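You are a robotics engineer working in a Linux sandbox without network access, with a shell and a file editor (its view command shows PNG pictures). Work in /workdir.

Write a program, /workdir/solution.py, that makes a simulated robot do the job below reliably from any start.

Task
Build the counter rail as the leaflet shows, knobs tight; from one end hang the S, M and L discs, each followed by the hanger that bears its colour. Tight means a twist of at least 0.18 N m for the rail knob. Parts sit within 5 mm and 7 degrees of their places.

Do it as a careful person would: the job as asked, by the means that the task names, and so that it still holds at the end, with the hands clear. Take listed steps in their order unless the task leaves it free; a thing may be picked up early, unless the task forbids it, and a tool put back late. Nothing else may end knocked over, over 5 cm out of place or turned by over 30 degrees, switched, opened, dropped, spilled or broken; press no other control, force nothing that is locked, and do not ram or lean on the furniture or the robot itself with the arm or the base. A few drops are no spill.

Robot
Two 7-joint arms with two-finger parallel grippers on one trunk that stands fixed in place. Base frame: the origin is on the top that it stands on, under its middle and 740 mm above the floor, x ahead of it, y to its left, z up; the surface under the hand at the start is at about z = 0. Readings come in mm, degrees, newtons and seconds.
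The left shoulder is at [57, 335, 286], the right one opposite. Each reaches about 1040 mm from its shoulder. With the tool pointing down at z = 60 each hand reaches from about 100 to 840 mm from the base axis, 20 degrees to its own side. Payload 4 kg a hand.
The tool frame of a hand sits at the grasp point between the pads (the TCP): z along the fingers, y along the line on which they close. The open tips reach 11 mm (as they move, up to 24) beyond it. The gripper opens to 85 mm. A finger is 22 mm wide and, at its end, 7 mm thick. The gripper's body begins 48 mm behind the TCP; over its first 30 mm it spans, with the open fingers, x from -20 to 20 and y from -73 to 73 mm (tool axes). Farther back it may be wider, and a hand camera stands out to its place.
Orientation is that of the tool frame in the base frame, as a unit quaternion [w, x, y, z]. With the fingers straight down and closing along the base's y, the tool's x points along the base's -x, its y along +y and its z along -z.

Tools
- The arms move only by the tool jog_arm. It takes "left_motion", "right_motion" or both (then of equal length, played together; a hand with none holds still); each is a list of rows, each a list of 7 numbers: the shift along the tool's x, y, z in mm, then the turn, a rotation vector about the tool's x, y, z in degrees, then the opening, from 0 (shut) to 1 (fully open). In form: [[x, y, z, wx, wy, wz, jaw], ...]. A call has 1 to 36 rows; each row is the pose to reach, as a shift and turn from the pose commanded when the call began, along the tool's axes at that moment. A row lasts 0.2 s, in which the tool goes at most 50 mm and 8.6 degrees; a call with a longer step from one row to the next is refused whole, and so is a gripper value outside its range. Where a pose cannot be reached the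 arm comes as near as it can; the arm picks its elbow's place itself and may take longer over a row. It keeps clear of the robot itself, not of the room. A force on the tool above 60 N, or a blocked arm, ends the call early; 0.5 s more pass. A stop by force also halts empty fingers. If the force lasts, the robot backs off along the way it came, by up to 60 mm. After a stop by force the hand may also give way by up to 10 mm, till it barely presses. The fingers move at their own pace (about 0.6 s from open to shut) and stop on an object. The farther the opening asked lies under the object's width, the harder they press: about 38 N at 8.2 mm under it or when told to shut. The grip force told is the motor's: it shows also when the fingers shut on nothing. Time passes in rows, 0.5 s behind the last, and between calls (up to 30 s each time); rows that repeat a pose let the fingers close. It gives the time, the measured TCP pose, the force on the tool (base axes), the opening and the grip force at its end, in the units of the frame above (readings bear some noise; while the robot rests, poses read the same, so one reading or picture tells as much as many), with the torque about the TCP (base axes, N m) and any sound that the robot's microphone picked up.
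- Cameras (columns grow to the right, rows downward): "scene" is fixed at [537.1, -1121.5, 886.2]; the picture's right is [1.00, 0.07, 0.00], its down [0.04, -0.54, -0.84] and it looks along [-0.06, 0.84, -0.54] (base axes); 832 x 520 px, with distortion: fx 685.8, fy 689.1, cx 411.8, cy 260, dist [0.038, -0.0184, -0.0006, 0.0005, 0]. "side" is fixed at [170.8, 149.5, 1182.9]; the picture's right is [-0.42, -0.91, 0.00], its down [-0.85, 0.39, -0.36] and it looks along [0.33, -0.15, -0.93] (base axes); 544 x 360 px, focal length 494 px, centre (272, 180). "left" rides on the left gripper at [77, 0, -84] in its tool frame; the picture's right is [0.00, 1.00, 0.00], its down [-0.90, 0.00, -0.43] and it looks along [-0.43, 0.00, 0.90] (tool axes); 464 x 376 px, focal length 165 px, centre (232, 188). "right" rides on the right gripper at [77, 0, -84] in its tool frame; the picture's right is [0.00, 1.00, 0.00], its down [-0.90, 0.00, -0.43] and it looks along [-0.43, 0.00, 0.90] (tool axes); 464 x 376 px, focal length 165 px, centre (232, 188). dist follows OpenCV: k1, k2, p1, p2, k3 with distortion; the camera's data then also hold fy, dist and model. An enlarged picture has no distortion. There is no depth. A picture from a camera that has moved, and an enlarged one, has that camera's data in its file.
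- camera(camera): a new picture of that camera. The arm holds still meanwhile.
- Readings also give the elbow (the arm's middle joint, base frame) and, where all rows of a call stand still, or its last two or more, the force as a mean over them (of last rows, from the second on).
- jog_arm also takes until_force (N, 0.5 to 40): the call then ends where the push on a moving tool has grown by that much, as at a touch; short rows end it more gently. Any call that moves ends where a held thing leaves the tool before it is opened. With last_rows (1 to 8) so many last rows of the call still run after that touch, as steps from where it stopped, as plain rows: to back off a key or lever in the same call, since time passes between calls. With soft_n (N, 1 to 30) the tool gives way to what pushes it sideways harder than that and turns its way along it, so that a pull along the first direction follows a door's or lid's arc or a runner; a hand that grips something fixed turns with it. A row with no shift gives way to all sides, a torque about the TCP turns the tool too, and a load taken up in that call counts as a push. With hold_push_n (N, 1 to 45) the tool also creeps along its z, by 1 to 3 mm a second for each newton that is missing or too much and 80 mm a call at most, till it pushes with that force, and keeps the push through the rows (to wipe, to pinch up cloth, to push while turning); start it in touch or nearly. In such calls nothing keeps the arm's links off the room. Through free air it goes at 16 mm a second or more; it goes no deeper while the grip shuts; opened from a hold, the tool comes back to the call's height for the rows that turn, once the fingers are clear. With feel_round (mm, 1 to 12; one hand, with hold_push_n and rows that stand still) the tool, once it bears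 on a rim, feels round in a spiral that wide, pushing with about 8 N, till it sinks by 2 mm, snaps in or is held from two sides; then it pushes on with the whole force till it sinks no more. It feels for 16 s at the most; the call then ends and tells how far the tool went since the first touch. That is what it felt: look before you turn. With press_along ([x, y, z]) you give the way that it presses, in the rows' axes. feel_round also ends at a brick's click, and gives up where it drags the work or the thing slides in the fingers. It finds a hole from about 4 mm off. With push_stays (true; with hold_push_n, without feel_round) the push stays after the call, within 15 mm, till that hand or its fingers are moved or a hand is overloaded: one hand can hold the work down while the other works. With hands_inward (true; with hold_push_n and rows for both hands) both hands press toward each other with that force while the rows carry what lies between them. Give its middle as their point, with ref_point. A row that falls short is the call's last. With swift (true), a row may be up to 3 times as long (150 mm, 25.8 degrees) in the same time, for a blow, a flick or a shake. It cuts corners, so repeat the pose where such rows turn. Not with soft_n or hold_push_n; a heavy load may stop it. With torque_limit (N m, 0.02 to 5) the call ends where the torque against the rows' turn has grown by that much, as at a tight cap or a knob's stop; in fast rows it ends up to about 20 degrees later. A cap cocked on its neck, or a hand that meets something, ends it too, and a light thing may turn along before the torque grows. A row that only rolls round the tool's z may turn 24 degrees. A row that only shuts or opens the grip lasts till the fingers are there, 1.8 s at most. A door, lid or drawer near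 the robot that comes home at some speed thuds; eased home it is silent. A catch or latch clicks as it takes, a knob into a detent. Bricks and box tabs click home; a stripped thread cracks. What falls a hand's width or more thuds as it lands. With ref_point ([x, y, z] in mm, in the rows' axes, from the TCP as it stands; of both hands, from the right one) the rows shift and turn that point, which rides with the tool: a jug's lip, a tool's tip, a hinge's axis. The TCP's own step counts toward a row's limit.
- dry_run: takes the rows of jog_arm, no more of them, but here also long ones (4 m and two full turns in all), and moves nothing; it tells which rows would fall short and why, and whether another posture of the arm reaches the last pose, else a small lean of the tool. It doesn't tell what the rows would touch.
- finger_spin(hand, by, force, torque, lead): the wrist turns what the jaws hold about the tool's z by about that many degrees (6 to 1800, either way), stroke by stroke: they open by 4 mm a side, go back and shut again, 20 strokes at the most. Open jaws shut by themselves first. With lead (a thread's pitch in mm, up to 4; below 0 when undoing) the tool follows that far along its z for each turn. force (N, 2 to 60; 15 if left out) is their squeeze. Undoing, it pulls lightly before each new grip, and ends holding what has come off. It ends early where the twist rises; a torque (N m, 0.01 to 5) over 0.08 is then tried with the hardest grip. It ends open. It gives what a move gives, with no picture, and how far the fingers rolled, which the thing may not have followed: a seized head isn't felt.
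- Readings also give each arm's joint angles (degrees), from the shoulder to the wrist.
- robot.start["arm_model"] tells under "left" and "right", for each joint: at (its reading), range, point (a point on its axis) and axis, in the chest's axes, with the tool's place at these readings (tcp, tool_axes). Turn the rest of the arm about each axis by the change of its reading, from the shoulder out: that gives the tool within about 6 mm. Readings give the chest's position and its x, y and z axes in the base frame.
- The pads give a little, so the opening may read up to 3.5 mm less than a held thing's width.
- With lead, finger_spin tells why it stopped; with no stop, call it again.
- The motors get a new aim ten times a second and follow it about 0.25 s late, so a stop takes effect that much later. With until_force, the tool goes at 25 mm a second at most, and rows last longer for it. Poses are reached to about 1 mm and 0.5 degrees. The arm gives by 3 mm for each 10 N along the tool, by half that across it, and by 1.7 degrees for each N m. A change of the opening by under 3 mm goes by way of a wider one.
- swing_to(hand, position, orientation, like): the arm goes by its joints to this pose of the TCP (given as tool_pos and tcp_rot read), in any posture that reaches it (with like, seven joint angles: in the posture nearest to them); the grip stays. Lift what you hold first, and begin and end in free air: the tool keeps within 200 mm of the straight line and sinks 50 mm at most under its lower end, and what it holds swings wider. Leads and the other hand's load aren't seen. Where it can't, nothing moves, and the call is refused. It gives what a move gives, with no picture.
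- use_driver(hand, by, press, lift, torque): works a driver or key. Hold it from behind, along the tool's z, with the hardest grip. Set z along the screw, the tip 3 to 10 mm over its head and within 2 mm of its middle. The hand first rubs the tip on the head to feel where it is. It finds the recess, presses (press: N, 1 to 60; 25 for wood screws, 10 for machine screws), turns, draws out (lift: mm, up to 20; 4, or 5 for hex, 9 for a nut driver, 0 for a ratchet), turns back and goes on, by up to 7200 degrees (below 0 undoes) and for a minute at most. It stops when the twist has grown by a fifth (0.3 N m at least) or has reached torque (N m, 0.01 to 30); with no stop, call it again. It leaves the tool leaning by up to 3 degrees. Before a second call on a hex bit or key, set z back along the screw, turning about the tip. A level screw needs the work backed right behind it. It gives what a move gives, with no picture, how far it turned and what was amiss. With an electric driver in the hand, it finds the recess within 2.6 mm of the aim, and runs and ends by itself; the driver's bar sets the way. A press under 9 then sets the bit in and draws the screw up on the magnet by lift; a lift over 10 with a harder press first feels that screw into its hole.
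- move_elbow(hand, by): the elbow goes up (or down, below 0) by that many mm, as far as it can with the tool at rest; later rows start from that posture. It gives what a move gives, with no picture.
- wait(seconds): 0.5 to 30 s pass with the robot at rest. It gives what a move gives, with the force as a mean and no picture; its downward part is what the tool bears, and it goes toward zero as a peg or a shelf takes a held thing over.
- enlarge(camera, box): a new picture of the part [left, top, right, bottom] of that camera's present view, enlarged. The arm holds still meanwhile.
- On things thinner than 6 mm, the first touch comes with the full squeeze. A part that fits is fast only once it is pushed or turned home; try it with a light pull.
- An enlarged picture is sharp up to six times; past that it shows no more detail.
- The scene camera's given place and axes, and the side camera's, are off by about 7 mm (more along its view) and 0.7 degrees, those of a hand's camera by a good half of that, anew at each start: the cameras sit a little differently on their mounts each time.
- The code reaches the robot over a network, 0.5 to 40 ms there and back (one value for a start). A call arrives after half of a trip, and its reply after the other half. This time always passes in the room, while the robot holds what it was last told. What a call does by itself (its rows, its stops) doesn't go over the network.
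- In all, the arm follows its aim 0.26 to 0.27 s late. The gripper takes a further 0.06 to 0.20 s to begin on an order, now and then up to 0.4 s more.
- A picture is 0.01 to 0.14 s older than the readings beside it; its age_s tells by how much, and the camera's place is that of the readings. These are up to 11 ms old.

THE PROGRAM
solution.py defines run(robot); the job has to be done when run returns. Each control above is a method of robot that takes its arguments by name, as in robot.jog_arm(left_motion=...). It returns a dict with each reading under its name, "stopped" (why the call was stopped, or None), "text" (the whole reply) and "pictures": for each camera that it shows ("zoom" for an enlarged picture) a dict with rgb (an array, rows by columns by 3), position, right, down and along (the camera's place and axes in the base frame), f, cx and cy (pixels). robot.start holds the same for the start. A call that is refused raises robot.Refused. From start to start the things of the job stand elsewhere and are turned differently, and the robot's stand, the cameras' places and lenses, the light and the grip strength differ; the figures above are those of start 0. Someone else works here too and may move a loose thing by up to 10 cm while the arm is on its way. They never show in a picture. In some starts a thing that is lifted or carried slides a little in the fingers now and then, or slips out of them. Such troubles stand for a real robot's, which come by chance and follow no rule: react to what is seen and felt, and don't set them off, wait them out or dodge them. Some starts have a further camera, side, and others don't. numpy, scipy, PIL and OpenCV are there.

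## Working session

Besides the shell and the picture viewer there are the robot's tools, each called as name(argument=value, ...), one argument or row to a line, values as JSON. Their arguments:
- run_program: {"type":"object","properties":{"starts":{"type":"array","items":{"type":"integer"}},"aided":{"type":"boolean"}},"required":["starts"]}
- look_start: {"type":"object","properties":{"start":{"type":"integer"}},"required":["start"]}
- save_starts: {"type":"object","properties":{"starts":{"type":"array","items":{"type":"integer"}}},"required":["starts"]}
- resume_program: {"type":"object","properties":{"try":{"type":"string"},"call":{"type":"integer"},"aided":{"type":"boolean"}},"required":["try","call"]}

Start 0 reads:
t: 0.0
left_tool_pos: [419.8, 638.1, 282.6]
left_tcp_rot: [0.0, 0.0, 1.0, 0.0]
left_force: [-0.1, 0.1, 0.4]
left_torque: [-0.02, -0.01, -0.03]
left_gripper_width: 85.2
left_finger_force: 0.0
left_joint angles: [-32.9, 23.7, 12.0, 81.2, -5.0, 75.6, -134.9]
left_elbow: [200.6, 426.2, 669.3]
right_tool_pos: [429.3, -165.0, 322.5]
right_tcp_rot: [0.0, 0.0, 1.0, 0.0]
right_force: [-0.7, 0.2, 0.2]
right_torque: [-0.01, 0.01, 0.02]
right_gripper_width: 85.2
right_finger_force: 0.0
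right_joint angles: [-7.1, 17.8, -42.3, 87.3, 12.1, 79.6, 143.9]
right_elbow: [185.3, -351.4, 687.5]
chest position: [-0.2, 0.3, 285.8]
chest axes: [[1.0, 0.0, 0.0], [0.0, 1.0, 0.0], [0.0, 0.0, 1.0]]
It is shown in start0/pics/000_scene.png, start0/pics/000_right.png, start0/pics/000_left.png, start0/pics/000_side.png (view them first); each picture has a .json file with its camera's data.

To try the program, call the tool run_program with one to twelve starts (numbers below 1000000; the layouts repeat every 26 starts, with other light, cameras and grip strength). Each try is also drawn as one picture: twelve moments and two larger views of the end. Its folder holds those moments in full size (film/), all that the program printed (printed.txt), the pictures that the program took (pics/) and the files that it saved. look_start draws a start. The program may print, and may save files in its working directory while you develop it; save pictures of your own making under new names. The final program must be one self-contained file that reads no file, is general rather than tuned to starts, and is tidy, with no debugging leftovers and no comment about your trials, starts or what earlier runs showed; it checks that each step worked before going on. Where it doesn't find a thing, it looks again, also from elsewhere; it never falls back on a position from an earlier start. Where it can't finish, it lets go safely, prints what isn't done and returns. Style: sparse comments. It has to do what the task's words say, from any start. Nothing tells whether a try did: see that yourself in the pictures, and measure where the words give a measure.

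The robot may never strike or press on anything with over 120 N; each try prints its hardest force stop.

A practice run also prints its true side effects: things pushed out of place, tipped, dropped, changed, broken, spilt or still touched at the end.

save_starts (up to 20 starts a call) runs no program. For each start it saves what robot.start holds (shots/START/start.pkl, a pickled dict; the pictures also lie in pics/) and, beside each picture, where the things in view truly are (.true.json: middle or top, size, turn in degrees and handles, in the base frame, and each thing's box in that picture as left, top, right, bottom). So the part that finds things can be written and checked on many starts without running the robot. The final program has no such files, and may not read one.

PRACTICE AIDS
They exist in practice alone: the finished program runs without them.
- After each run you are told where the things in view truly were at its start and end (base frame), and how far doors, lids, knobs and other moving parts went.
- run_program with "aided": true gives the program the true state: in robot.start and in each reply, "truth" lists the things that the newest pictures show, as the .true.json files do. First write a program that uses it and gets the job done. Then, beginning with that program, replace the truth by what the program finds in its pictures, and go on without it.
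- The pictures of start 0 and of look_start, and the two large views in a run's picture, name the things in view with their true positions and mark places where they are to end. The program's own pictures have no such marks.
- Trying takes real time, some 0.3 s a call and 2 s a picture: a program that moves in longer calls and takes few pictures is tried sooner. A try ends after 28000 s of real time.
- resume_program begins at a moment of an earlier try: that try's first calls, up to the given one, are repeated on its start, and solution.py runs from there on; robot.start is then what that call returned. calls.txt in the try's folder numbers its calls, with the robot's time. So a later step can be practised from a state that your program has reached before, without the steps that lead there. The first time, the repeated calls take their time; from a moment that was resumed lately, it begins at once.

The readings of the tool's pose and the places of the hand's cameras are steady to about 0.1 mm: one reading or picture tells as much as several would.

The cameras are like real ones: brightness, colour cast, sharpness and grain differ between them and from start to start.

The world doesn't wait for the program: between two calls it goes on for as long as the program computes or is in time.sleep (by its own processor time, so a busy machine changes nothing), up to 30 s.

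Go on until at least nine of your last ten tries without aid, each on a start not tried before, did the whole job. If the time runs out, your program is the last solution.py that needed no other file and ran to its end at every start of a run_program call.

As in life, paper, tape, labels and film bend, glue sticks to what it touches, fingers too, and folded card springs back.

```bash
cd /workdir; ls -laR . | head -50; cat start0/pics/*.json; nproc; free -g; python3 -V; pip list 2>/dev/null
```

```text
.:
total 16
drwxr-xr-x  4 agent agent 4096 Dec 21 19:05 .
drwxr-xr-x 22 root  root  4096 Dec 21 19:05 ..
drwxr-xr-x  2 agent agent 4096 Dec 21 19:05 pics
drwxr-xr-x  3 agent agent 4096 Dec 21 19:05 start0

./pics:
total 8
drwxr-xr-x 2 agent agent 4096 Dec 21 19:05 .
drwxr-xr-x 4 agent agent 4096 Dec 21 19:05 ..

./start0:
total 12
drwxr-xr-x 3 agent agent 4096 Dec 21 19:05 .
drwxr-xr-x 4 agent agent 4096 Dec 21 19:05 ..
drwxr-xr-x 2 agent agent 4096 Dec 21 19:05 pics

./start0/pics:
total 1384
drwxr-xr-x 2 agent agent   4096 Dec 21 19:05 .
drwxr-xr-x 3 agent agent   4096 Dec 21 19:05 ..
-rw-r--r-- 1 agent agent    194 Jan  1  1970 000_left.json
-rw-r--r-- 1 agent agent 227859 Jan  1  1970 000_left.png
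-rw-r--r-- 1 agent agent    190 Jan  1  1970 000_right.json
-rw-r--r-- 1 agent agent 257185 Jan  1  1970 000_right.png
-rw-r--r-- 1 agent agent    274 Jan  1  1970 000_scene.json
-rw-r--r-- 1 agent agent 602634 Jan  1  1970 000_scene.png
-rw-r--r-- 1 agent agent    195 Jan  1  1970 000_side.json
-rw-r--r-- 1 agent agent 298703 Jan  1  1970 000_side.png
{"position": [342.3, 638.6, 367.3], "right": [-0.0001, 1.0, -0.0014], "down": [0.9028, 0.0007, 0.4301], "along": [0.4301, -0.0013, -0.9028], "f": 165.3, "cx": 232.0, "cy": 188.0, "age_s": 0.084}{"position": [352.6, -165.6, 406.9], "right": [0.0, 1.0, -0.0011], "down": [0.9029, 0.0005, 0.4298], "along": [0.4298, -0.001, -0.9029], "f": 165.3, "cx": 232.0, "cy": 188.0, "age_s": 0.088}{"position": [537.1, -1121.5, 886.2], "right": [0.9978, 0.0657, 0.0], "down": [0.0353, -0.5362, -0.8434], "along": [-0.0554, 0.8415, -0.5374], "f": 685.8, "cx": 411.8, "cy": 260.0, "fy": 689.1, "dist": [0.038, -0.0184, -0.0006, 0.0005, 0], "model": "radial", "age_s": 0.086}{"position": [170.8, 149.5, 1182.9], "right": [-0.4171, -0.9088, 0.0], "down": [-0.8462, 0.3884, -0.365], "along": [0.3317, -0.1522, -0.931], "f": 494.5, "cx": 272.0, "cy": 180.0, "age_s": 0.097}2
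               total        used        free      shared  buff/cache   available
Mem:               3           0           3           0           0           3
Swap:              0           0           0
Python 3.13.15
```

View /workdir/start0/pics/000_scene.png

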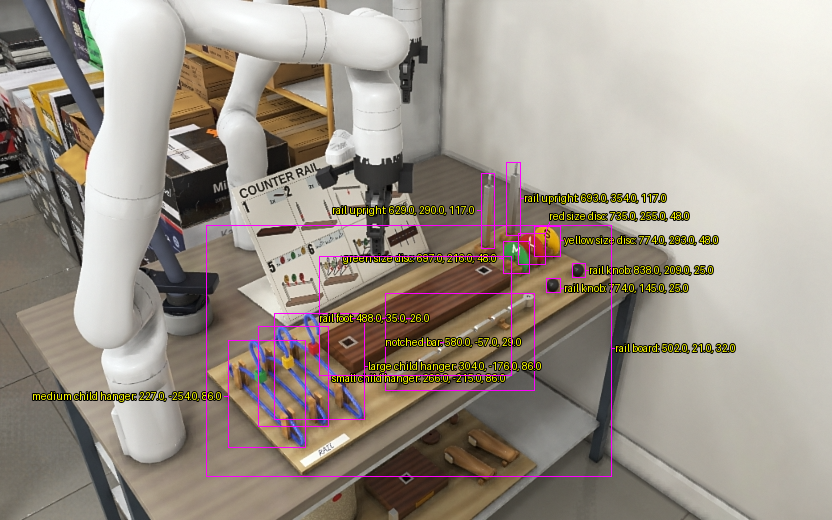

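View /workdir/start0/pics/000_right.png

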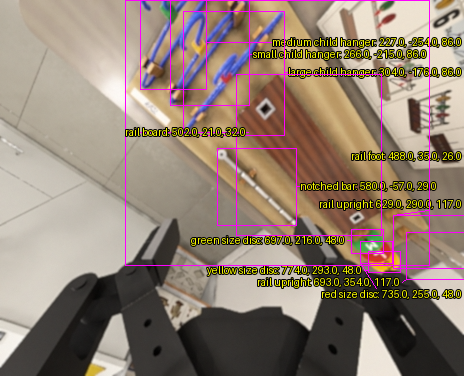

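View /workdir/start0/pics/000_left.png

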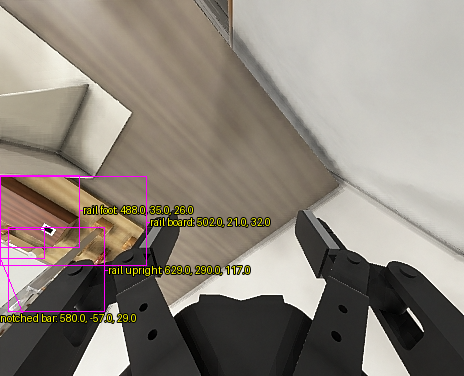

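View /workdir/start0/pics/000_side.png

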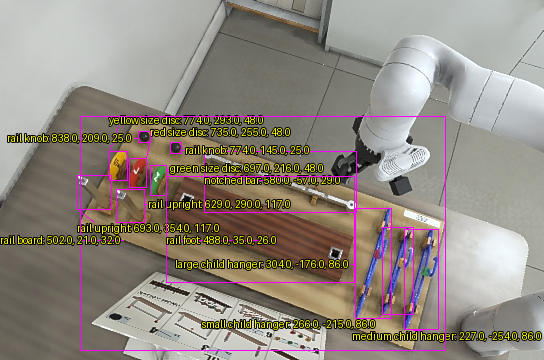

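save_starts(
  starts=[0,1,2,3,4,5,6,7,8,9,10,11,12,13,14,15,16,17,18,19],
)

```text
shots/0: start.pkl, pics/000_scene.true.json, pics/000_right.true.json, pics/000_left.true.json, pics/000_side.true.json
shots/1: start.pkl, pics/000_scene.true.json, pics/000_right.true.json, pics/000_left.true.json, pics/000_side.true.json
shots/2: start.pkl, pics/000_scene.true.json, pics/000_right.true.json, pics/000_left.true.json, pics/000_side.true.json
shots/3: start.pkl, pics/000_scene.true.json, pics/000_right.true.json, pics/000_left.true.json, pics/000_side.true.json
shots/4: start.pkl, pics/000_scene.true.json, pics/000_right.true.json, pics/000_left.true.json, pics/000_side.true.json
shots/5: start.pkl, pics/000_scene.true.json, pics/000_right.true.json, pics/000_left.true.json, pics/000_side.true.json
shots/6: start.pkl, pics/000_scene.true.json, pics/000_right.true.json, pics/000_left.true.json, pics/000_side.true.json
shots/7: start.pkl, pics/000_scene.true.json, pics/000_right.true.json, pics/000_left.true.json, pics/000_side.true.json
shots/8: start.pkl, pics/000_scene.true.json, pics/000_right.true.json, pics/000_left.true.json, pics/000_side.true.json
shots/9: start.pkl, pics/000_scene.true.json, pics/000_right.true.json, pics/000_left.true.json, pics/000_side.true.json
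shots/10: start.pkl, pics/000_scene.true.json, pics/000_right.true.json, pics/000_left.true.json, pics/000_side.true.json
shots/11: start.pkl, pics/000_scene.true.json, pics/000_right.true.json, pics/000_left.true.json, pics/000_side.true.json
shots/12: start.pkl, pics/000_scene.true.json, pics/000_right.true.json, pics/000_left.true.json, pics/000_side.true.json
shots/13: start.pkl, pics/000_scene.true.json, pics/000_right.true.json, pics/000_left.true.json, pics/000_side.true.json
shots/14: start.pkl, pics/000_scene.true.json, pics/000_right.true.json, pics/000_left.true.json, pics/000_side.true.json
shots/15: start.pkl, pics/000_scene.true.json, pics/000_right.true.json, pics/000_left.true.json, pics/000_side.true.json
shots/16: start.pkl, pics/000_scene.true.json, pics/000_right.true.json, pics/000_left.true.json, pics/000_side.true.json
shots/17: start.pkl, pics/000_scene.true.json, pics/000_right.true.json, pics/000_left.true.json, pics/000_side.true.json
shots/18: start.pkl, pics/000_scene.true.json, pics/000_right.true.json, pics/000_left.true.json, pics/000_side.true.json
shots/19: start.pkl, pics/000_scene.true.json, pics/000_right.true.json, pics/000_left.true.json, pics/000_side.true.json
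```

```bash
cd /workdir; cat > solution.py <<'EOF'
import numpy as np
def run(robot):
    print(robot.start.keys())
    print(robot.start['text'])
    for box in ([225,145,445,300],[200,290,400,470],[440,150,620,330],[330,250,550,400]):
        r = robot.enlarge(camera='scene', box=box)
        print(r['text'])
        print({k:(v if k!='rgb' else v.shape) for k,v in r['pictures']['zoom'].items()})
    r = robot.camera(camera='right')
    print(r.keys()); print(r['text'])
    r = robot.enlarge(camera='right', box=[120,0,320,160])
    r = robot.enlarge(camera='right', box=[200,80,400,280])
    r = robot.enlarge(camera='right', box=[330,0,464,200])
    print(robot.start['arm_model'])
    print(robot.start.get('truth'))
    print([a for a in dir(robot)])
EOF
```

```text
(no output)
```

run_program(
  starts=[0],
  aided=true,
)

```text
start 0: the program ran to its end; ended at 0 s after 8 calls; force stops 0; side effects: none; picture: runs/002_start0/film.png
truly, at the start (base frame, mm): rail upright middle [629.0, 290.0, 117.0], turned 45.0 degrees; rail upright middle [693.0, 354.0, 117.0], turned 45.0 degrees; notched bar middle [580.0, -57.0, 29.0], turned 45.0 degrees; yellow size disc middle [774.0, 293.0, 48.0], turned 45.0 degrees; small child hanger middle [266.0, -215.0, 86.0], turned 45.0 degrees; green size disc middle [697.0, 216.0, 48.0], turned 45.0 degrees; medium child hanger middle [227.0, -254.0, 86.0], turned 45.0 degrees; red size disc middle [735.0, 255.0, 48.0], turned 45.0 degrees; large child hanger middle [304.0, -176.0, 86.0], turned 45.0 degrees; rail knob middle [774.0, 145.0, 25.0], turned 45.0 degrees; rail knob middle [838.0, 209.0, 25.0], turned 45.0 degrees; rail foot middle [488.0, 35.0, 26.0], turned 45.0 degrees; rail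 board middle [502.0, 21.0, 32.0], turned 45.0 degrees
truly, at the end (base frame, mm): rail upright middle [629.0, 290.0, 117.0], turned 45.0 degrees; rail upright middle [693.0, 354.0, 117.0], turned 45.0 degrees; notched bar middle [580.0, -57.0, 29.0], turned 45.0 degrees; yellow size disc middle [774.0, 293.0, 48.0], turned 45.0 degrees; small child hanger middle [266.0, -215.0, 86.0], turned 45.0 degrees; green size disc middle [697.0, 216.0, 48.0], turned 45.0 degrees; medium child hanger middle [227.0, -254.0, 86.0], turned 45.0 degrees; red size disc middle [735.0, 255.0, 48.0], turned 45.0 degrees; large child hanger middle [304.0, -176.0, 86.0], turned 45.0 degrees; rail knob middle [774.0, 145.0, 25.0], turned 45.0 degrees; rail knob middle [838.0, 209.0, 25.0], turned 45.0 degrees; rail foot middle [488.0, 35.0, 26.0], turned 45.0 degrees; rail board middle [502.0, 21.0, 32.0], turned 45.0 degrees
3], [-0.5888, 0.8083, 0.0], [0.0001, 0.0, 1.0]], 'slides': [False, False, False, False, False, False, False], 'tcp': [429.2, -164.9, 36.7], 'tool_axes': [[-1.0, 0.0, 0.0001], [0.0, 1.0, 0.0], [-0.0001, 0.0, -1.0]]}}
[{'name': 'rail upright', 'centre': [629.0, 290.0, 117.0], 'size': [16.0, 16.0, 211.0], 'yaw': 45.0, 'tilt': 0, 'foot_top_z': [11.0, 222.0]}, {'name': 'rail upright', 'centre': [693.0, 354.0, 117.0], 'size': [16.0, 16.0, 211.0], 'yaw': 45.0, 'tilt': 0, 'foot_top_z': [11.0, 222.0]}, {'name': 'notched bar', 'centre': [580.0, -57.0, 29.0], 'size': [402.0, 22.0, 20.0], 'yaw': 45.0, 'tilt': 0, 'foot_top_z': [19.0, 39.0]}, {'name': 'yellow size disc', 'centre': [774.0, 293.0, 48.0], 'size': [4.0, 76.0, 75.0], 'yaw': 45.0, 'tilt': 0, 'foot_top_z': [11.0, 86.0]}, {'name': 'small child hanger', 'centre': [266.0, -215.0, 86.0], 'size': [16.0, 222.0, 153.0], 'yaw':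 45.0, 'tilt': 0, 'foot_top_z': [10.0, 163.0]}, {'name': 'green size disc', 'centre': [697.0, 216.0, 48.0], 'size': [4.0, 76.0, 75.0], 'yaw': 45.0, 'tilt': 0, 'foot_top_z': [11.0, 86.0]}, {'name': 'medium child hanger', 'centre': [227.0, -254.0, 86.0], 'size': [16.0, 252.0, 153.0], 'yaw': 45.0, 'tilt': 0, 'foot_top_z': [10.0, 163.0]}, {'name': 'red size disc', 'centre': [735.0, 255.0, 48.0], 'size': [4.0, 76.0, 75.0], 'yaw': 45.0, 'tilt': 0, 'foot_top_z': [11.0, 86.0]}, {'name': 'large child hanger', 'centre': [304.0, -176.0, 86.0], 'size': [16.0, 282.0, 153.0], 'yaw': 45.0, 'tilt': 0, 'foot_top_z': [10.0, 163.0]}, {'name': 'rail knob', 'centre': [774.0, 145.0, 25.0], 'size': [28.0, 28.0, 28.0], 'yaw': 45.0, 'tilt': 0, 'foot_top_z': [11.0, 39.0]}, {'name': 'rail knob', 'centre': [838.0, 209.0, 25.0], 'size': [28.0, 28.0, 28.0], 'yaw': 45.0, 'tilt': 0, 'foot_top_z': [11.0, 39.0]}, {'name': 'rail foot', 'centre': [488.0, 35.0, 26.0], 'size': [440.0, 110.0, 30.0], 'yaw': 45.0, 'tilt': 0, 'foot_top_z': [11.0, 41.0]}, {'name': 'rail board', 'centre': [502.0, 21.0, 32.0], 'size': [840.0, 320.0, 63.0], 'yaw': 45.0, 'tilt': 0, 'foot_top_z': [0.0, 63.0]}]
['Refused', '__class__', '__delattr__', '__dict__', '__dir__', '__doc__', '__eq__', '__firstlineno__', '__format__', '__ge__', '__getattr__', '__getattribute__', '__getstate__', '__gt__', '__hash__', '__init__', '__init_subclass__', '__le__', '__lt__', '__module__', '__ne__', '__new__', '__reduce__', '__reduce_ex__', '__repr__', '__setattr__', '__sizeof__', '__static_attributes__', '__str__', '__subclasshook__', '__weakref__', '_answer', '_n', 'start']
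```

save_starts(
  starts=[20,21,22,23,24,25,26,27,28,29,30,31,32,33,34,35,36,37,38,39],
)

```text
shots/20: start.pkl, pics/000_scene.true.json, pics/000_right.true.json, pics/000_left.true.json, pics/000_side.true.json
shots/21: start.pkl, pics/000_scene.true.json, pics/000_right.true.json, pics/000_left.true.json, pics/000_side.true.json
shots/22: start.pkl, pics/000_scene.true.json, pics/000_right.true.json, pics/000_left.true.json, pics/000_side.true.json
shots/23: start.pkl, pics/000_scene.true.json, pics/000_right.true.json, pics/000_left.true.json, pics/000_side.true.json
shots/24: start.pkl, pics/000_scene.true.json, pics/000_right.true.json, pics/000_left.true.json, pics/000_side.true.json
shots/25: start.pkl, pics/000_scene.true.json, pics/000_right.true.json, pics/000_left.true.json, pics/000_side.true.json
shots/26: start.pkl, pics/000_scene.true.json, pics/000_right.true.json, pics/000_left.true.json, pics/000_side.true.json
shots/27: start.pkl, pics/000_scene.true.json, pics/000_right.true.json, pics/000_left.true.json, pics/000_side.true.json
shots/28: start.pkl, pics/000_scene.true.json, pics/000_right.true.json, pics/000_left.true.json, pics/000_side.true.json
shots/29: start.pkl, pics/000_scene.true.json, pics/000_right.true.json, pics/000_left.true.json, pics/000_side.true.json
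shots/30: start.pkl, pics/000_scene.true.json, pics/000_right.true.json, pics/000_left.true.json, pics/000_side.true.json
shots/31: start.pkl, pics/000_scene.true.json, pics/000_right.true.json, pics/000_left.true.json, pics/000_side.true.json
shots/32: start.pkl, pics/000_scene.true.json, pics/000_right.true.json, pics/000_left.true.json, pics/000_side.true.json
shots/33: start.pkl, pics/000_scene.true.json, pics/000_right.true.json, pics/000_left.true.json, pics/000_side.true.json
shots/34: start.pkl, pics/000_scene.true.json, pics/000_right.true.json, pics/000_left.true.json, pics/000_side.true.json
shots/35: start.pkl, pics/000_scene.true.json, pics/000_right.true.json, pics/000_left.true.json, pics/000_side.true.json
shots/36: start.pkl, pics/000_scene.true.json, pics/000_right.true.json, pics/000_left.true.json, pics/000_side.true.json
shots/37: start.pkl, pics/000_scene.true.json, pics/000_right.true.json, pics/000_left.true.json, pics/000_side.true.json
shots/38: start.pkl, pics/000_scene.true.json, pics/000_right.true.json, pics/000_left.true.json, pics/000_side.true.json
shots/39: start.pkl, pics/000_scene.true.json, pics/000_right.true.json, pics/000_left.true.json, pics/000_side.true.json
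```

```bash
cd /workdir; cat shots/0/pics/000_scene.true.json; ls shots/0/pics; ls shots/*/pics | grep -c side.png
```

```text
{"time_s": 0.0, "things": [{"name": "rail upright", "centre": [629.0, 290.0, 117.0], "size": [16.0, 16.0, 211.0], "yaw": 45.0, "tilt": 0, "foot_top_z": [11.0, 222.0], "box": [481, 173, 494, 248]}, {"name": "rail upright", "centre": [693.0, 354.0, 117.0], "size": [16.0, 16.0, 211.0], "yaw": 45.0, "tilt": 0, "foot_top_z": [11.0, 222.0], "box": [506, 162, 520, 235]}, {"name": "notched bar", "centre": [580.0, -57.0, 29.0], "size": [402.0, 22.0, 20.0], "yaw": 45.0, "tilt": 0, "foot_top_z": [19.0, 39.0], "box": [385, 293, 534, 390]}, {"name": "yellow size disc", "centre": [774.0, 293.0, 48.0], "size": [4.0, 76.0, 75.0], "yaw": 45.0, "tilt": 0, "foot_top_z": [11.0, 86.0], "box": [534, 226, 560, 256]}, {"name": "small child hanger", "centre": [266.0, -215.0, 86.0], "size": [16.0, 222.0, 153.0], "yaw": 45.0, "tilt": 0, "foot_top_z": [10.0, 163.0], "box": [258, 326, 328, 426]}, {"name": "green size disc", "centre": [697.0, 216.0, 48.0], "size": [4.0, 76.0, 75.0], "yaw": 45.0, "tilt": 0, "foot_top_z": [11.0, 86.0], "box": [503, 241, 529, 273]}, {"name": "medium child hanger", "centre": [227.0, -254.0, 86.0], "size": [16.0, 252.0, 153.0], "yaw": 45.0, "tilt": 0, "foot_top_z": [10.0, 163.0], "box": [228, 340, 305, 447]}, {"name": "red size disc", "centre": [735.0, 255.0, 48.0], "size": [4.0, 76.0, 75.0], "yaw": 45.0, "tilt": 0, "foot_top_z": [11.0, 86.0], "box": [518, 233, 545, 264]}, {"name": "large child hanger", "centre": [304.0, -176.0, 86.0], "size": [16.0, 282.0, 153.0], "yaw": 45.0, "tilt": 0, "foot_top_z": [10.0, 163.0], "box": [274, 313, 364, 419]}, {"name": "rail knob", "centre": [774.0, 145.0, 25.0], "size": [28.0, 28.0, 28.0], "yaw": 45.0, "tilt":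 0, "foot_top_z": [11.0, 39.0], "box": [546, 278, 560, 292]}, {"name": "rail knob", "centre": [838.0, 209.0, 25.0], "size": [28.0, 28.0, 28.0], "yaw": 45.0, "tilt": 0, "foot_top_z": [11.0, 39.0], "box": [572, 263, 585, 277]}, {"name": "rail foot", "centre": [488.0, 35.0, 26.0], "size": [440.0, 110.0, 30.0], "yaw": 45.0, "tilt": 0, "foot_top_z": [11.0, 41.0], "box": [319, 256, 511, 375]}, {"name": "rail board", "centre": [502.0, 21.0, 32.0], "size": [840.0, 320.0, 63.0], "yaw": 45.0, "tilt": 0, "foot_top_z": [0.0, 63.0], "box": [206, 225, 611, 476]}]}000_left.json
000_left.png
000_left.true.json
000_right.json
000_right.png
000_right.true.json
000_scene.json
000_scene.png
000_scene.true.json
000_side.json
000_side.png
000_side.true.json
40
```

```bash
cd /workdir; ls -R runs; cat runs/002_start0/printed.txt | cut -c1-2500; cat runs/002_start0/calls.txt
```

```text
runs:
002_start0

runs/002_start0:
calls.txt
film
film.png
pics
printed.txt
solution.py

runs/002_start0/film:
00_0s.png
01_0s.png
02_0s.png
03_0s.png
04_0s.png
05_0s.png
06_0s.png
07_0s.png
08_0s.png
09_0s.png
10_0s.png
11_0s.png

runs/002_start0/pics:
000_left.json
000_left.png
000_right.json
000_right.png
000_scene.json
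000_scene.png
000_side.json
000_side.png
001_zoom.json
001_zoom.png
002_zoom.json
002_zoom.png
003_zoom.json
003_zoom.png
004_zoom.json
004_zoom.png
005_right.json
005_right.png
006_zoom.json
006_zoom.png
007_zoom.json
007_zoom.png
008_zoom.json
008_zoom.png
dict_keys(['stopped', 'text', 't', 'left_tool_pos', 'left_tcp_rot', 'left_force', 'left_torque', 'left_gripper_width', 'left_finger_force', 'left_joint angles', 'left_elbow', 'right_tool_pos', 'right_tcp_rot', 'right_force', 'right_torque', 'right_gripper_width', 'right_finger_force', 'right_joint angles', 'right_elbow', 'chest position', 'chest axes', 'truth', 'pictures', 'arm_model'])
t: 0.0
left_tool_pos: [419.8, 638.1, 282.6]
left_tcp_rot: [0.0, 0.0, 1.0, 0.0]
left_force: [-0.1, 0.1, 0.4]
left_torque: [-0.02, -0.01, -0.03]
left_gripper_width: 85.2
left_finger_force: 0.0
left_joint angles: [-32.9, 23.7, 12.0, 81.2, -5.0, 75.6, -134.9]
left_elbow: [200.6, 426.2, 669.3]
right_tool_pos: [429.3, -165.0, 322.5]
right_tcp_rot: [0.0, 0.0, 1.0, 0.0]
right_force: [-0.7, 0.2, 0.2]
right_torque: [-0.01, 0.01, 0.02]
right_gripper_width: 85.2
right_finger_force: 0.0
right_joint angles: [-7.1, 17.8, -42.3, 87.3, 12.1, 79.6, 143.9]
right_elbow: [185.3, -351.4, 687.5]
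chest position: [-0.2, 0.3, 285.8]
chest axes: [[1.0, 0.0, 0.0], [0.0, 1.0, 0.0], [0.0, 0.0, 1.0]]
3.36 times; it has an f, cx and cy of its own
{'position': array([  537.1, -1121.5,   886.2]), 'right': array([0.9978, 0.0657, 0.    ]), 'down': array([ 0.0353, -0.5362, -0.8434]), 'along': array([-0.0554,  0.8415, -0.5374]), 'f': 2307.4, 'cx': 673.6, 'cy': 384.3, 'age_s': 0.08, 'rgb': (518, 832, 3)}
2.90 times; it has an f, cx and cy of its own
{'position': array([  537.1, -1121.5,   886.2]), 'right': array([0.9978, 0.0657, 0.    ]), 'down': array([ 0.0353, -0.5362, -0.8434]), 'along': array([-0.0554,  0.8415, -0.5374]), 'f': 1990.6, 'cx': 739.4, 'cy': -86.6, 'age_s': 0.096, 'rgb': (518, 832, 3)}
2.90 times; it has an f, cx and cy of its own
{'position': array([  537.1, -1121.5,   886.2]), 'right': array([0.9978, 0.0657, 0.    ]), 'down': array([ 0.0353, -0.5362, -0.8434]), 'along': array([-0.0554,  0.8415, -0.5374]), 'f': 1987.1, 'cx': 74.8, 'cy': 316.5, 'age_s': 0.08, 'rgb': (518, 832, 3)}
3.48 times; it has an f, cx and cy of its own
{'position': array([  537.1, -1121.5,   886.2]), 'right': array([0.9978, 0.0657, 0.    ]), 'down': array([ 0.0353, -0.5362, -0.8434]), 'along': array([-0.0554,  0.8415, -0.5374]), 'f': 2384.3, 'cx': 318.1, 'cy': 34.5, 'age_s': 0.087, 'rgb': (518, 832, 3)}
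dict_keys(['stopped', 'text', 'taken', 'truth', 'pictures'])
taken
{'left': {'at': [-32.86, 23.74, 12.03, 81.17, -4.97, 75.61, -134.87], 'range': [[-175.0, 175.0], [-126.0, 126.0], [-175.0, 175.0], [2.0, 145.0], [-175.0, 175.0], [-117.0, 117.0], [-175.0, 175.0]], 'point': [[60.0, 330.0, -128.3], [57.1, 334.5, 0.0], [124.8, 385.8, 192.6], [200.3, 427.2, 384.7], [347.1, 565.7, 332.3], [419.6, 638.3, 306.0], [419.7, 638.2, 138.5]], 'axis': [[0.0, 0.0, -1.0], [-0.5427, 0.84, 0.0], [0.3381, 0.2184, 0.9154], [-0.691, 0.718, 0.0839], [0.6833, 0.6866, -0.2486], [-0.7088, 0.7054, 0.0], [0.0, 0.0, -1.0]], 'slides': [False, False, False, False, False, False, False], 'tcp': [419.7, 638.2, -3.5], 'tool_axes': [[-1.0, -0.0001, 0.0], [-0.0001, 1.0, 0.0], [0.0, 0.0, -1.0]]}, 'right': {'at': [-7.08, 17.85, -42.33, 87.29, 12.11, 79.56, 143.93], 'range': [[-175.0, 175.0], [-126.0, 126.0], [-175.0, 175.0], [2.0, 145.0], [-175.0, 175.0], [-117.0, 117.0], [-175.0, 175.0]], 'point': [[60.0, -330.0, -128.3], [59.3, -335.3, 0.0], [122.5, -349.6, 200.3], [183.0, -352.4, 401.9], [345.2, -226.5, 365.4], [429.3, -165.0, 346.2], [429.2, -164.9, 178.7]], 'axis': [[0.0, 0.0, 1.0], [0.1233, 0.9924, 0.0], [-0.3041, 0.0378, -0.9519], [-0.545, 0.8127, 0.2064], [-0.7949, -0.5791, 0.1813], [-0.5888, 0.8083, 0.0], [0.0001, 0.0, 1.0]], 'slides': [False, False, False, False, False, False, False], 'tcp': [429.2, -164.9, 36.7], 'tool_axes': [[-1.0, 0.0, 0.0001], [0.0, 1.0, 0.0], [-0.0001, 0.0, -1.0]]}}
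[{'name': 'rail upright', 'centre': [629.0, 290.0, 117.0], 'size': [16.0, 16.0, 211.0], 'yaw': 45.0, 'tilt': 0, 'foot_top_z': [11.0, 222.0]}, {'name': 'rail upright', 'centre': [693.0, 354.0, 117.0], 'size': [16.0, 16.0, 211.0], 'yaw': 45.0, 'tilt': 0, 'foot_top_z': [11.0, 222.0]}, {'name': 'notched bar', 'centre': [580.0, -57.0, 29.0], 'size': [402.0, 22.0, 20.0], 'yaw': 45.0, 'tilt': 0, 'foot_top_z': [19.0, 39.0]}, {'name': 'yellow size disc', 'centre': [774.0, 293.0, 48.0], 'size': [4.0, 76.0, 75.0], 'yaw': 45.0, 'tilt': 0, 'foot_top_z': [11.0, 86.0]}, {'name': 'small child hanger', 'centre': [266.0, -215.0, 86.0], 'size': [16.0, 222.0, 153.0], 'yaw': 45.0, 'tilt': 0, 'foot_top_z': [10.0, 163.0]}, {'name': 'green size disc', 'centre': [697.0, 216.0, 48.0], 'size': [4.0, 76.0, 75.0], 'yaw': 45.0, 'tilt': 0, 'foot_top_z': [11.0, 86.0]}, {'name': 'medium child hanger', 'centre': [227.0, -254.0, 86.0], 'size': [16.0, 252.0, 153.0], 'yaw': 45.0, 'tilt': 0, 'foot_top_z': [10.0, 163.0]}, {'name': 'red size disc', 'centre': [735.0, 255.0, 48.0], 'size': [4.0, 76.0, 75.0], 'yaw': 45.0, 'tilt': 0, 'foot_top_z': [11.0, 86.0]}, {'name': 'large child hanger', 'centre': [304.0, -176.0, 86.0], 'size': [16.0, 282.0, 153.0], 'yaw': 45.0, 'tilt': 0, 'foot_top_z': [10.0, 163.0]}, {'name': 'rail knob', 'centre': [774.0, 145.0, 25.0], 'size': [28.0, 28.0, 28.0], 'yaw': 45.0, 'tilt': 0, 'foot_top_z': [11.0, 39.0]}, {'name': 'rail knob', 'centre': [838.0, 209.0, 25.0], 'size': [28.0, 28.0, 28.0], 'yaw': 45.0, 'tilt': 0, 'foot_top_z': [11.0, 39.0]}, {'name': 'rail foot', 'centre': [488.0, 35.0, 26.0], 'size': [440.0, 110.0, 30.0], 'yaw': 45.0, 'tilt': 0, 'foot_top_z': [11.0, 41.0]}, {'name': 'rail board', 'centre': [502.0, 21.0, 32.0], 'size': [840.0, 320.0, 63.0], 'yaw': 45.0, 'tilt': 0, 'foot_top_z':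 [0.0, 63.0]}]
['Refused', '__class__', '__delattr__', '__dict__', '__dir__', '__doc__', '__eq__', '__firstlineno__', '__format__', '__ge__', '__getattr__', '__getattribute__', '__getstate__', '__gt__', '__hash__', '__init__', '__init_subclass__', '__le__', '__lt__', '__module__', '__ne__', '__new__', '__reduce__', '__reduce_ex__', '__repr__', '__setattr__', '__sizeof__', '__static_attributes__', '__str__', '__subclasshook__', '__weakref__', '_answer', '_n', 'start']
1 0.1 s enlarge
2 0.1 s enlarge
3 0.2 s enlarge
4 0.2 s enlarge
5 0.2 s camera
6 0.3 s enlarge
7 0.3 s enlarge
8 0.4 s enlarge
```

View /workdir/runs/002_start0/pics/001_zoom.png

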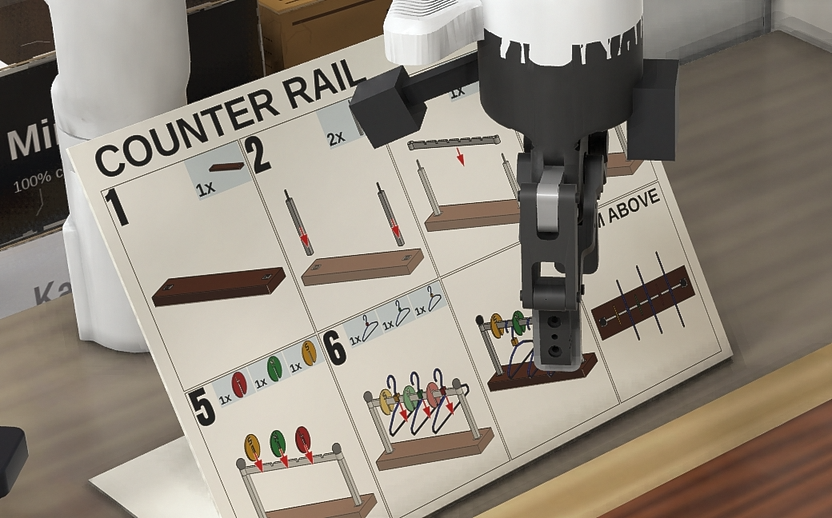

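View /workdir/runs/002_start0/pics/002_zoom.png

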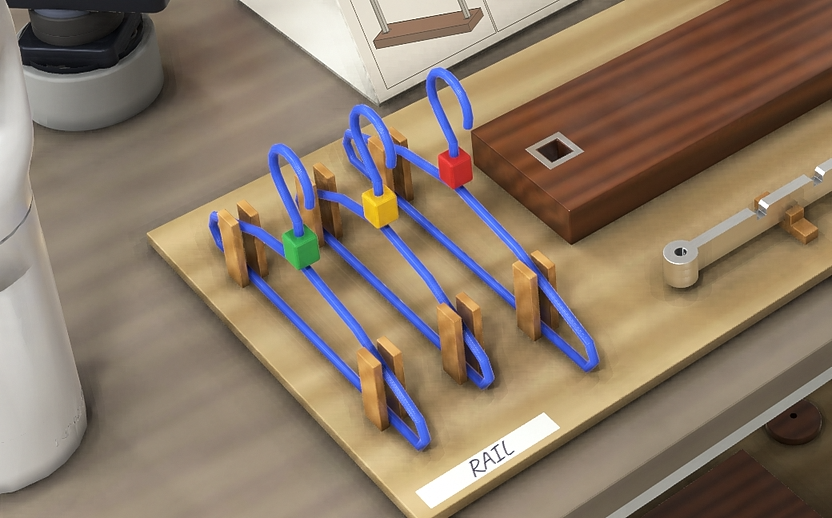

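View /workdir/runs/002_start0/pics/003_zoom.png

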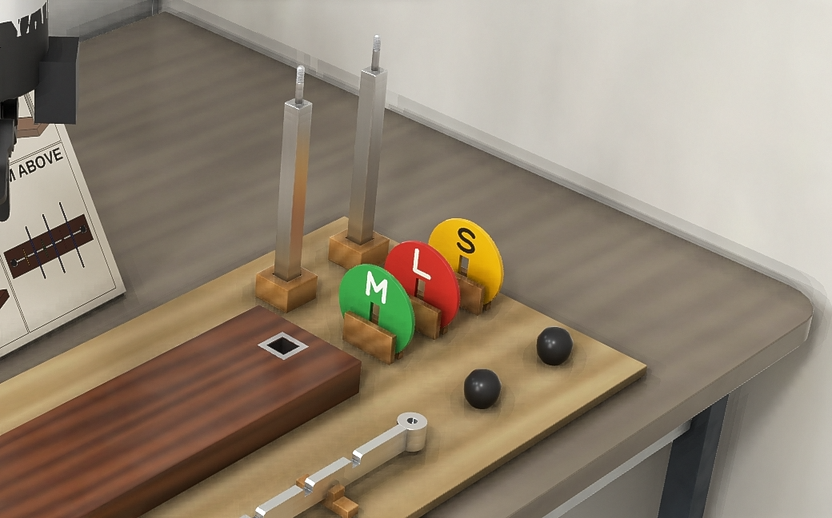

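View /workdir/runs/002_start0/pics/004_zoom.png

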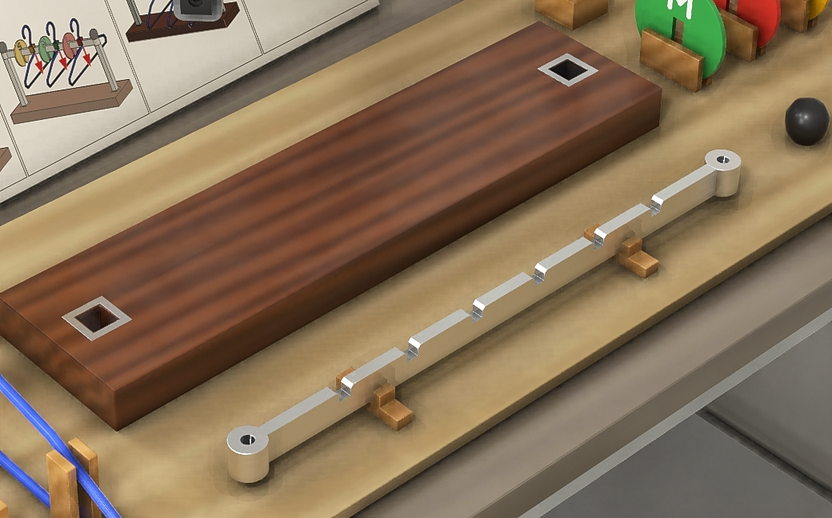

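View /workdir/runs/002_start0/film.png

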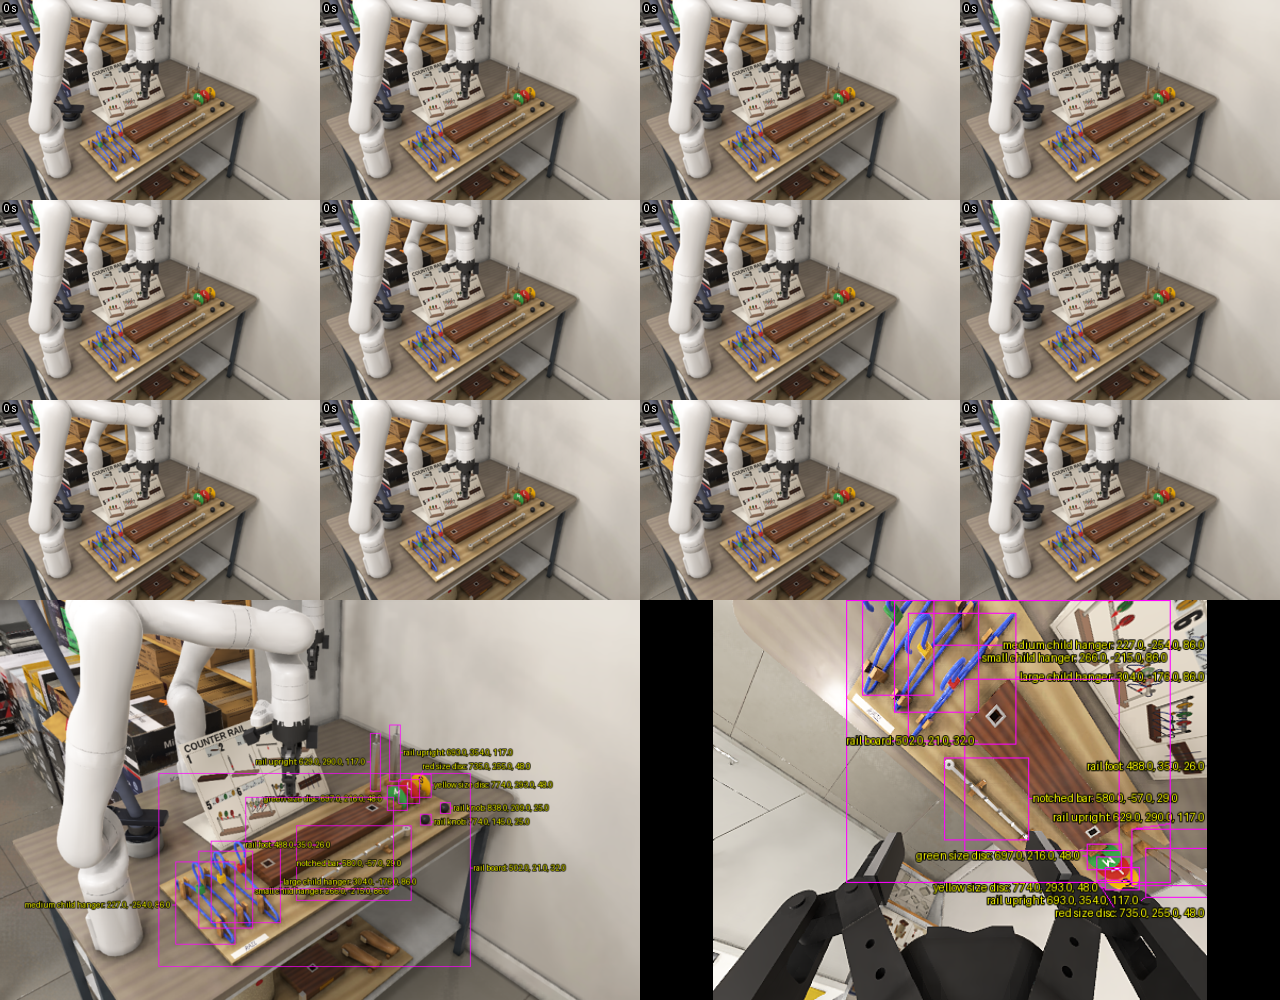

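```bash
cd /workdir; cat > survey.py <<'EOF'
import json, pickle, numpy as np, glob, os
from PIL import Image
for s in range(40):
    th={}
    things=[]
    for cam in ['scene','side','right','left']:
        p=f'shots/{s}/pics/000_{cam}.true.json'
        if os.path.exists(p):
            for t in json.load(open(p))['things']:
                k=(t['name'],tuple(t['centre']))
                if k not in th: th[k]=t
    b=[t for t in th.values() if t['name']=='rail board'][0]
    a=np.radians(b['yaw']); R=np.array([[np.cos(a),np.sin(a)],[-np.sin(a),np.cos(a)]])
    st=pickle.load(open(f'shots/{s}/start.pkl','rb'))
    print(s,'board',b['centre'],b['yaw'],b['size'],list(st['pictures']),np.round(st['pictures']['scene']['position']), st['left_tool_pos'], st['right_tool_pos'], st['chest position'])
    if s<27:
      out=[]
      for t in sorted(th.values(),key=lambda t:t['name']):
        if t is b: continue
        l=R@(np.array(t['centre'][:2])-b['centre'][:2])
        out.append(f"{t['name'].replace('child hanger','H').replace('size disc','D').replace('rail ','')}({l[0]:.0f},{l[1]:.0f},{t['centre'][2]:.0f};{t['yaw']-b['yaw']:.0f})")
      print('    ',' '.join(out))
ims=[Image.open(f'shots/{s}/pics/000_scene.png').resize((416,260)) for s in range(40)]
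for k in range(2):
    M=Image.new('RGB',(416*4,260*5))
    for i in range(20): M.paste(ims[k*20+i],((i%4)*416,(i//4)*260))
    M.save(f'pics/m{k}.png')
EOF
python3 survey.py
```

```text
0 board [502.0, 21.0, 32.0] 45.0 [840.0, 320.0, 63.0] ['scene', 'right', 'left', 'side'] [  537. -1122.   886.] [419.8, 638.1, 282.6] [429.3, -165.0, 322.5] [-0.2, 0.3, 285.8]
     green D(276,0,48;0) large H(-279,1,86;0) medium H(-389,-0,86;0) notched bar(0,-110,29;0) foot(-0,20,26;0) knob(280,-105,25;0) knob(371,-105,25;0) upright(280,100,117;0) upright(371,100,117;0) red D(330,1,48;0) small H(-334,-0,86;0) yellow D(385,0,48;0)
1 board [502.0, 21.0, 32.0] 45.0 [840.0, 320.0, 63.0] ['scene', 'right', 'left', 'side'] [ 377.  -31. 1218.] [419.3, 638.0, 282.6] [479.1, -257.2, 333.2] [-0.1, -0.0, 285.8]
     green D(276,0,48;0) large H(-279,1,86;0) medium H(-389,-0,86;0) notched bar(0,-110,29;0) foot(-0,20,26;0) knob(280,-105,25;0) knob(370,-105,25;0) upright(280,100,117;0) upright(370,100,117;0) red D(330,0,48;0) small H(-334,-0,86;0) yellow D(385,0,48;0)
2 board [502.0, 21.0, 32.0] 45.0 [840.0, 320.0, 63.0] ['scene', 'right', 'left', 'side'] [ 216.  117. 1197.] [420.2, 638.3, 280.9] [422.4, -181.6, 281.7] [0.0, -0.0, 285.8]
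     green D(276,0,48;0) large H(-279,1,86;0) medium H(-389,-0,86;0) notched bar(0,-110,29;0) foot(-0,20,26;0) knob(280,-105,25;0) knob(371,-105,25;0) upright(280,100,117;0) upright(371,100,117;0) red D(330,1,48;0) small H(-334,-0,86;0) yellow D(385,0,48;0)
3 board [467.0, -14.0, 32.0] 45.0 [840.0, 320.0, 63.0] ['scene', 'right', 'left', 'side'] [1161.   22.  952.] [443.7, 607.1, 342.3] [473.9, -266.4, 334.9] [-0.0, 0.1, 285.7]
     green D(274,0,48;0) large H(-280,-0,86;0) medium H(-390,-0,86;0) notched bar(-1,-110,29;0) foot(-0,20,26;0) knob(279,-105,25;0) knob(370,-105,25;0) upright(279,100,117;0) upright(370,100,117;0) red D(330,0,48;0) small H(-335,-0,86;0) yellow D(385,0,48;0)
4 board [467.0, -14.0, 32.0] 45.0 [840.0, 320.0, 63.0] ['scene', 'right', 'left', 'side'] [-476.  112.  691.] [444.8, 606.9, 268.3] [465.6, -281.0, 294.1] [-0.0, -0.1, 285.7]
     green D(274,0,48;0) large H(-280,-0,86;0) medium H(-390,-0,86;0) notched bar(-1,-110,29;0) foot(-0,20,26;0) knob(279,-105,25;0) knob(370,-105,25;0) upright(279,100,117;0) upright(370,100,117;0) red D(330,0,48;0) small H(-335,-0,86;0) yellow D(385,0,48;0)
5 board [502.0, 21.0, 32.0] 45.0 [840.0, 320.0, 63.0] ['scene', 'right', 'left', 'side'] [ 441.  -71. 1220.] [420.5, 638.1, 304.6] [425.1, -175.4, 311.8] [0.2, -0.0, 285.8]
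     green D(276,0,48;0) large H(-279,1,86;0) medium H(-389,-0,86;0) notched bar(0,-110,29;0) foot(-0,20,26;0) knob(280,-105,25;0) knob(370,-105,25;0) upright(280,100,117;0) upright(370,100,117;0) red D(330,0,48;0) small H(-334,-0,86;0) yellow D(385,0,48;0)
6 board [502.0, 21.0, 32.0] 45.0 [840.0, 320.0, 63.0] ['scene', 'right', 'left', 'side'] [-268.  202.  930.] [419.2, 638.1, 334.5] [421.1, -184.9, 272.1] [-0.1, -0.0, 285.6]
     green D(276,0,48;0) large H(-279,1,86;0) medium H(-389,-0,86;0) notched bar(0,-110,29;0) foot(-0,20,26;0) knob(280,-105,25;0) knob(371,-105,25;0) upright(280,100,117;0) upright(371,100,117;0) red D(330,1,48;0) small H(-334,-0,86;0) yellow D(385,0,48;0)
7 board [502.0, 21.0, 32.0] 45.0 [840.0, 320.0, 63.0] ['scene', 'right', 'left', 'side'] [1088.  163. 1010.] [420.2, 638.2, 338.9] [464.9, -282.0, 335.6] [-0.0, 0.2, 285.7]
     green D(276,0,48;0) large H(-279,1,86;0) medium H(-389,-0,86;0) notched bar(0,-110,29;0) foot(-0,20,26;0) knob(280,-105,25;0) knob(370,-105,25;0) upright(280,100,117;0) upright(370,100,117;0) red D(330,0,48;0) small H(-334,-0,86;0) yellow D(385,0,48;0)
8 board [502.0, 21.0, 32.0] 45.0 [840.0, 320.0, 63.0] ['scene', 'right', 'left', 'side'] [-715.  162.  941.] [419.7, 638.1, 289.2] [418.3, -190.8, 331.0] [-0.1, 0.0, 285.8]
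     green D(276,0,48;0) large H(-279,1,86;0) medium H(-389,-0,86;0) notched bar(0,-110,29;0) foot(-0,20,26;0) knob(280,-105,25;0) knob(371,-105,25;0) upright(280,100,117;0) upright(371,100,117;0) red D(330,1,48;0) small H(-334,-0,86;0) yellow D(385,0,48;0)
9 board [502.0, 21.0, 32.0] 45.0 [840.0, 320.0, 63.0] ['scene', 'right', 'left', 'side'] [-292. -112.  892.] [419.2, 638.0, 323.3] [417.0, -193.9, 358.0] [-0.0, -0.2, 285.7]
     green D(276,0,48;0) large H(-279,1,86;0) medium H(-389,-0,86;0) notched bar(0,-110,29;0) foot(-0,20,26;0) knob(280,-105,25;0) knob(370,-105,25;0) upright(280,100,117;0) upright(370,100,117;0) red D(330,0,48;0) small H(-334,-0,86;0) yellow D(385,0,48;0)
10 board [502.0, 21.0, 32.0] 45.0 [840.0, 320.0, 63.0] ['scene', 'right', 'left', 'side'] [ 457.  345. 1204.] [419.4, 638.2, 366.9] [415.2, -197.8, 356.1] [0.1, -0.1, 286.0]
     green D(276,0,48;0) large H(-279,1,86;0) medium H(-389,-0,86;0) notched bar(0,-110,29;0) foot(-0,20,26;0) knob(280,-105,25;0) knob(371,-105,25;0) upright(280,100,117;0) upright(371,100,117;0) red D(330,1,48;0) small H(-334,-0,86;0) yellow D(385,0,48;0)
11 board [467.0, -14.0, 32.0] 45.0 [840.0, 320.0, 63.0] ['scene', 'right', 'left', 'side'] [1043.  119. 1029.] [444.3, 607.1, 268.3] [413.7, -201.0, 346.3] [-0.1, -0.0, 285.7]
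     green D(274,0,48;0) large H(-280,-0,86;0) medium H(-390,1,86;0) notched bar(-1,-110,29;0) foot(-0,20,26;0) knob(280,-105,25;0) knob(370,-105,25;0) leaflet(57,310,133;-4) upright(280,100,117;0) upright(370,100,117;0) red D(330,0,48;0) small H(-335,-0,86;0) yellow D(385,0,48;0)
12 board [467.0, -14.0, 32.0] 45.0 [840.0, 320.0, 63.0] ['scene', 'right', 'left', 'side'] [1177.   -7.  921.] [443.6, 607.1, 286.2] [496.4, -324.8, 286.2] [0.1, 0.1, 285.7]
     green D(274,0,48;0) large H(-280,-0,86;0) medium H(-390,-0,86;0) notched bar(-1,-110,29;0) foot(-0,20,26;0) knob(279,-105,25;0) knob(370,-105,25;0) upright(279,100,117;0) upright(370,100,117;0) red D(330,0,48;0) small H(-335,-0,86;0) yellow D(385,0,48;0)Traceback (most recent call last):
  File "/workdir/survey.py", line 12, in <module>
    b=[t for t in th.values() if t['name']=='rail board'][0]
      ~~~~~~~~~~~~~~~~~~~~~~~~~~~~~~~~~~~~~~~~~~~~~~~~~~~^^^
IndexError: list index out of range
```

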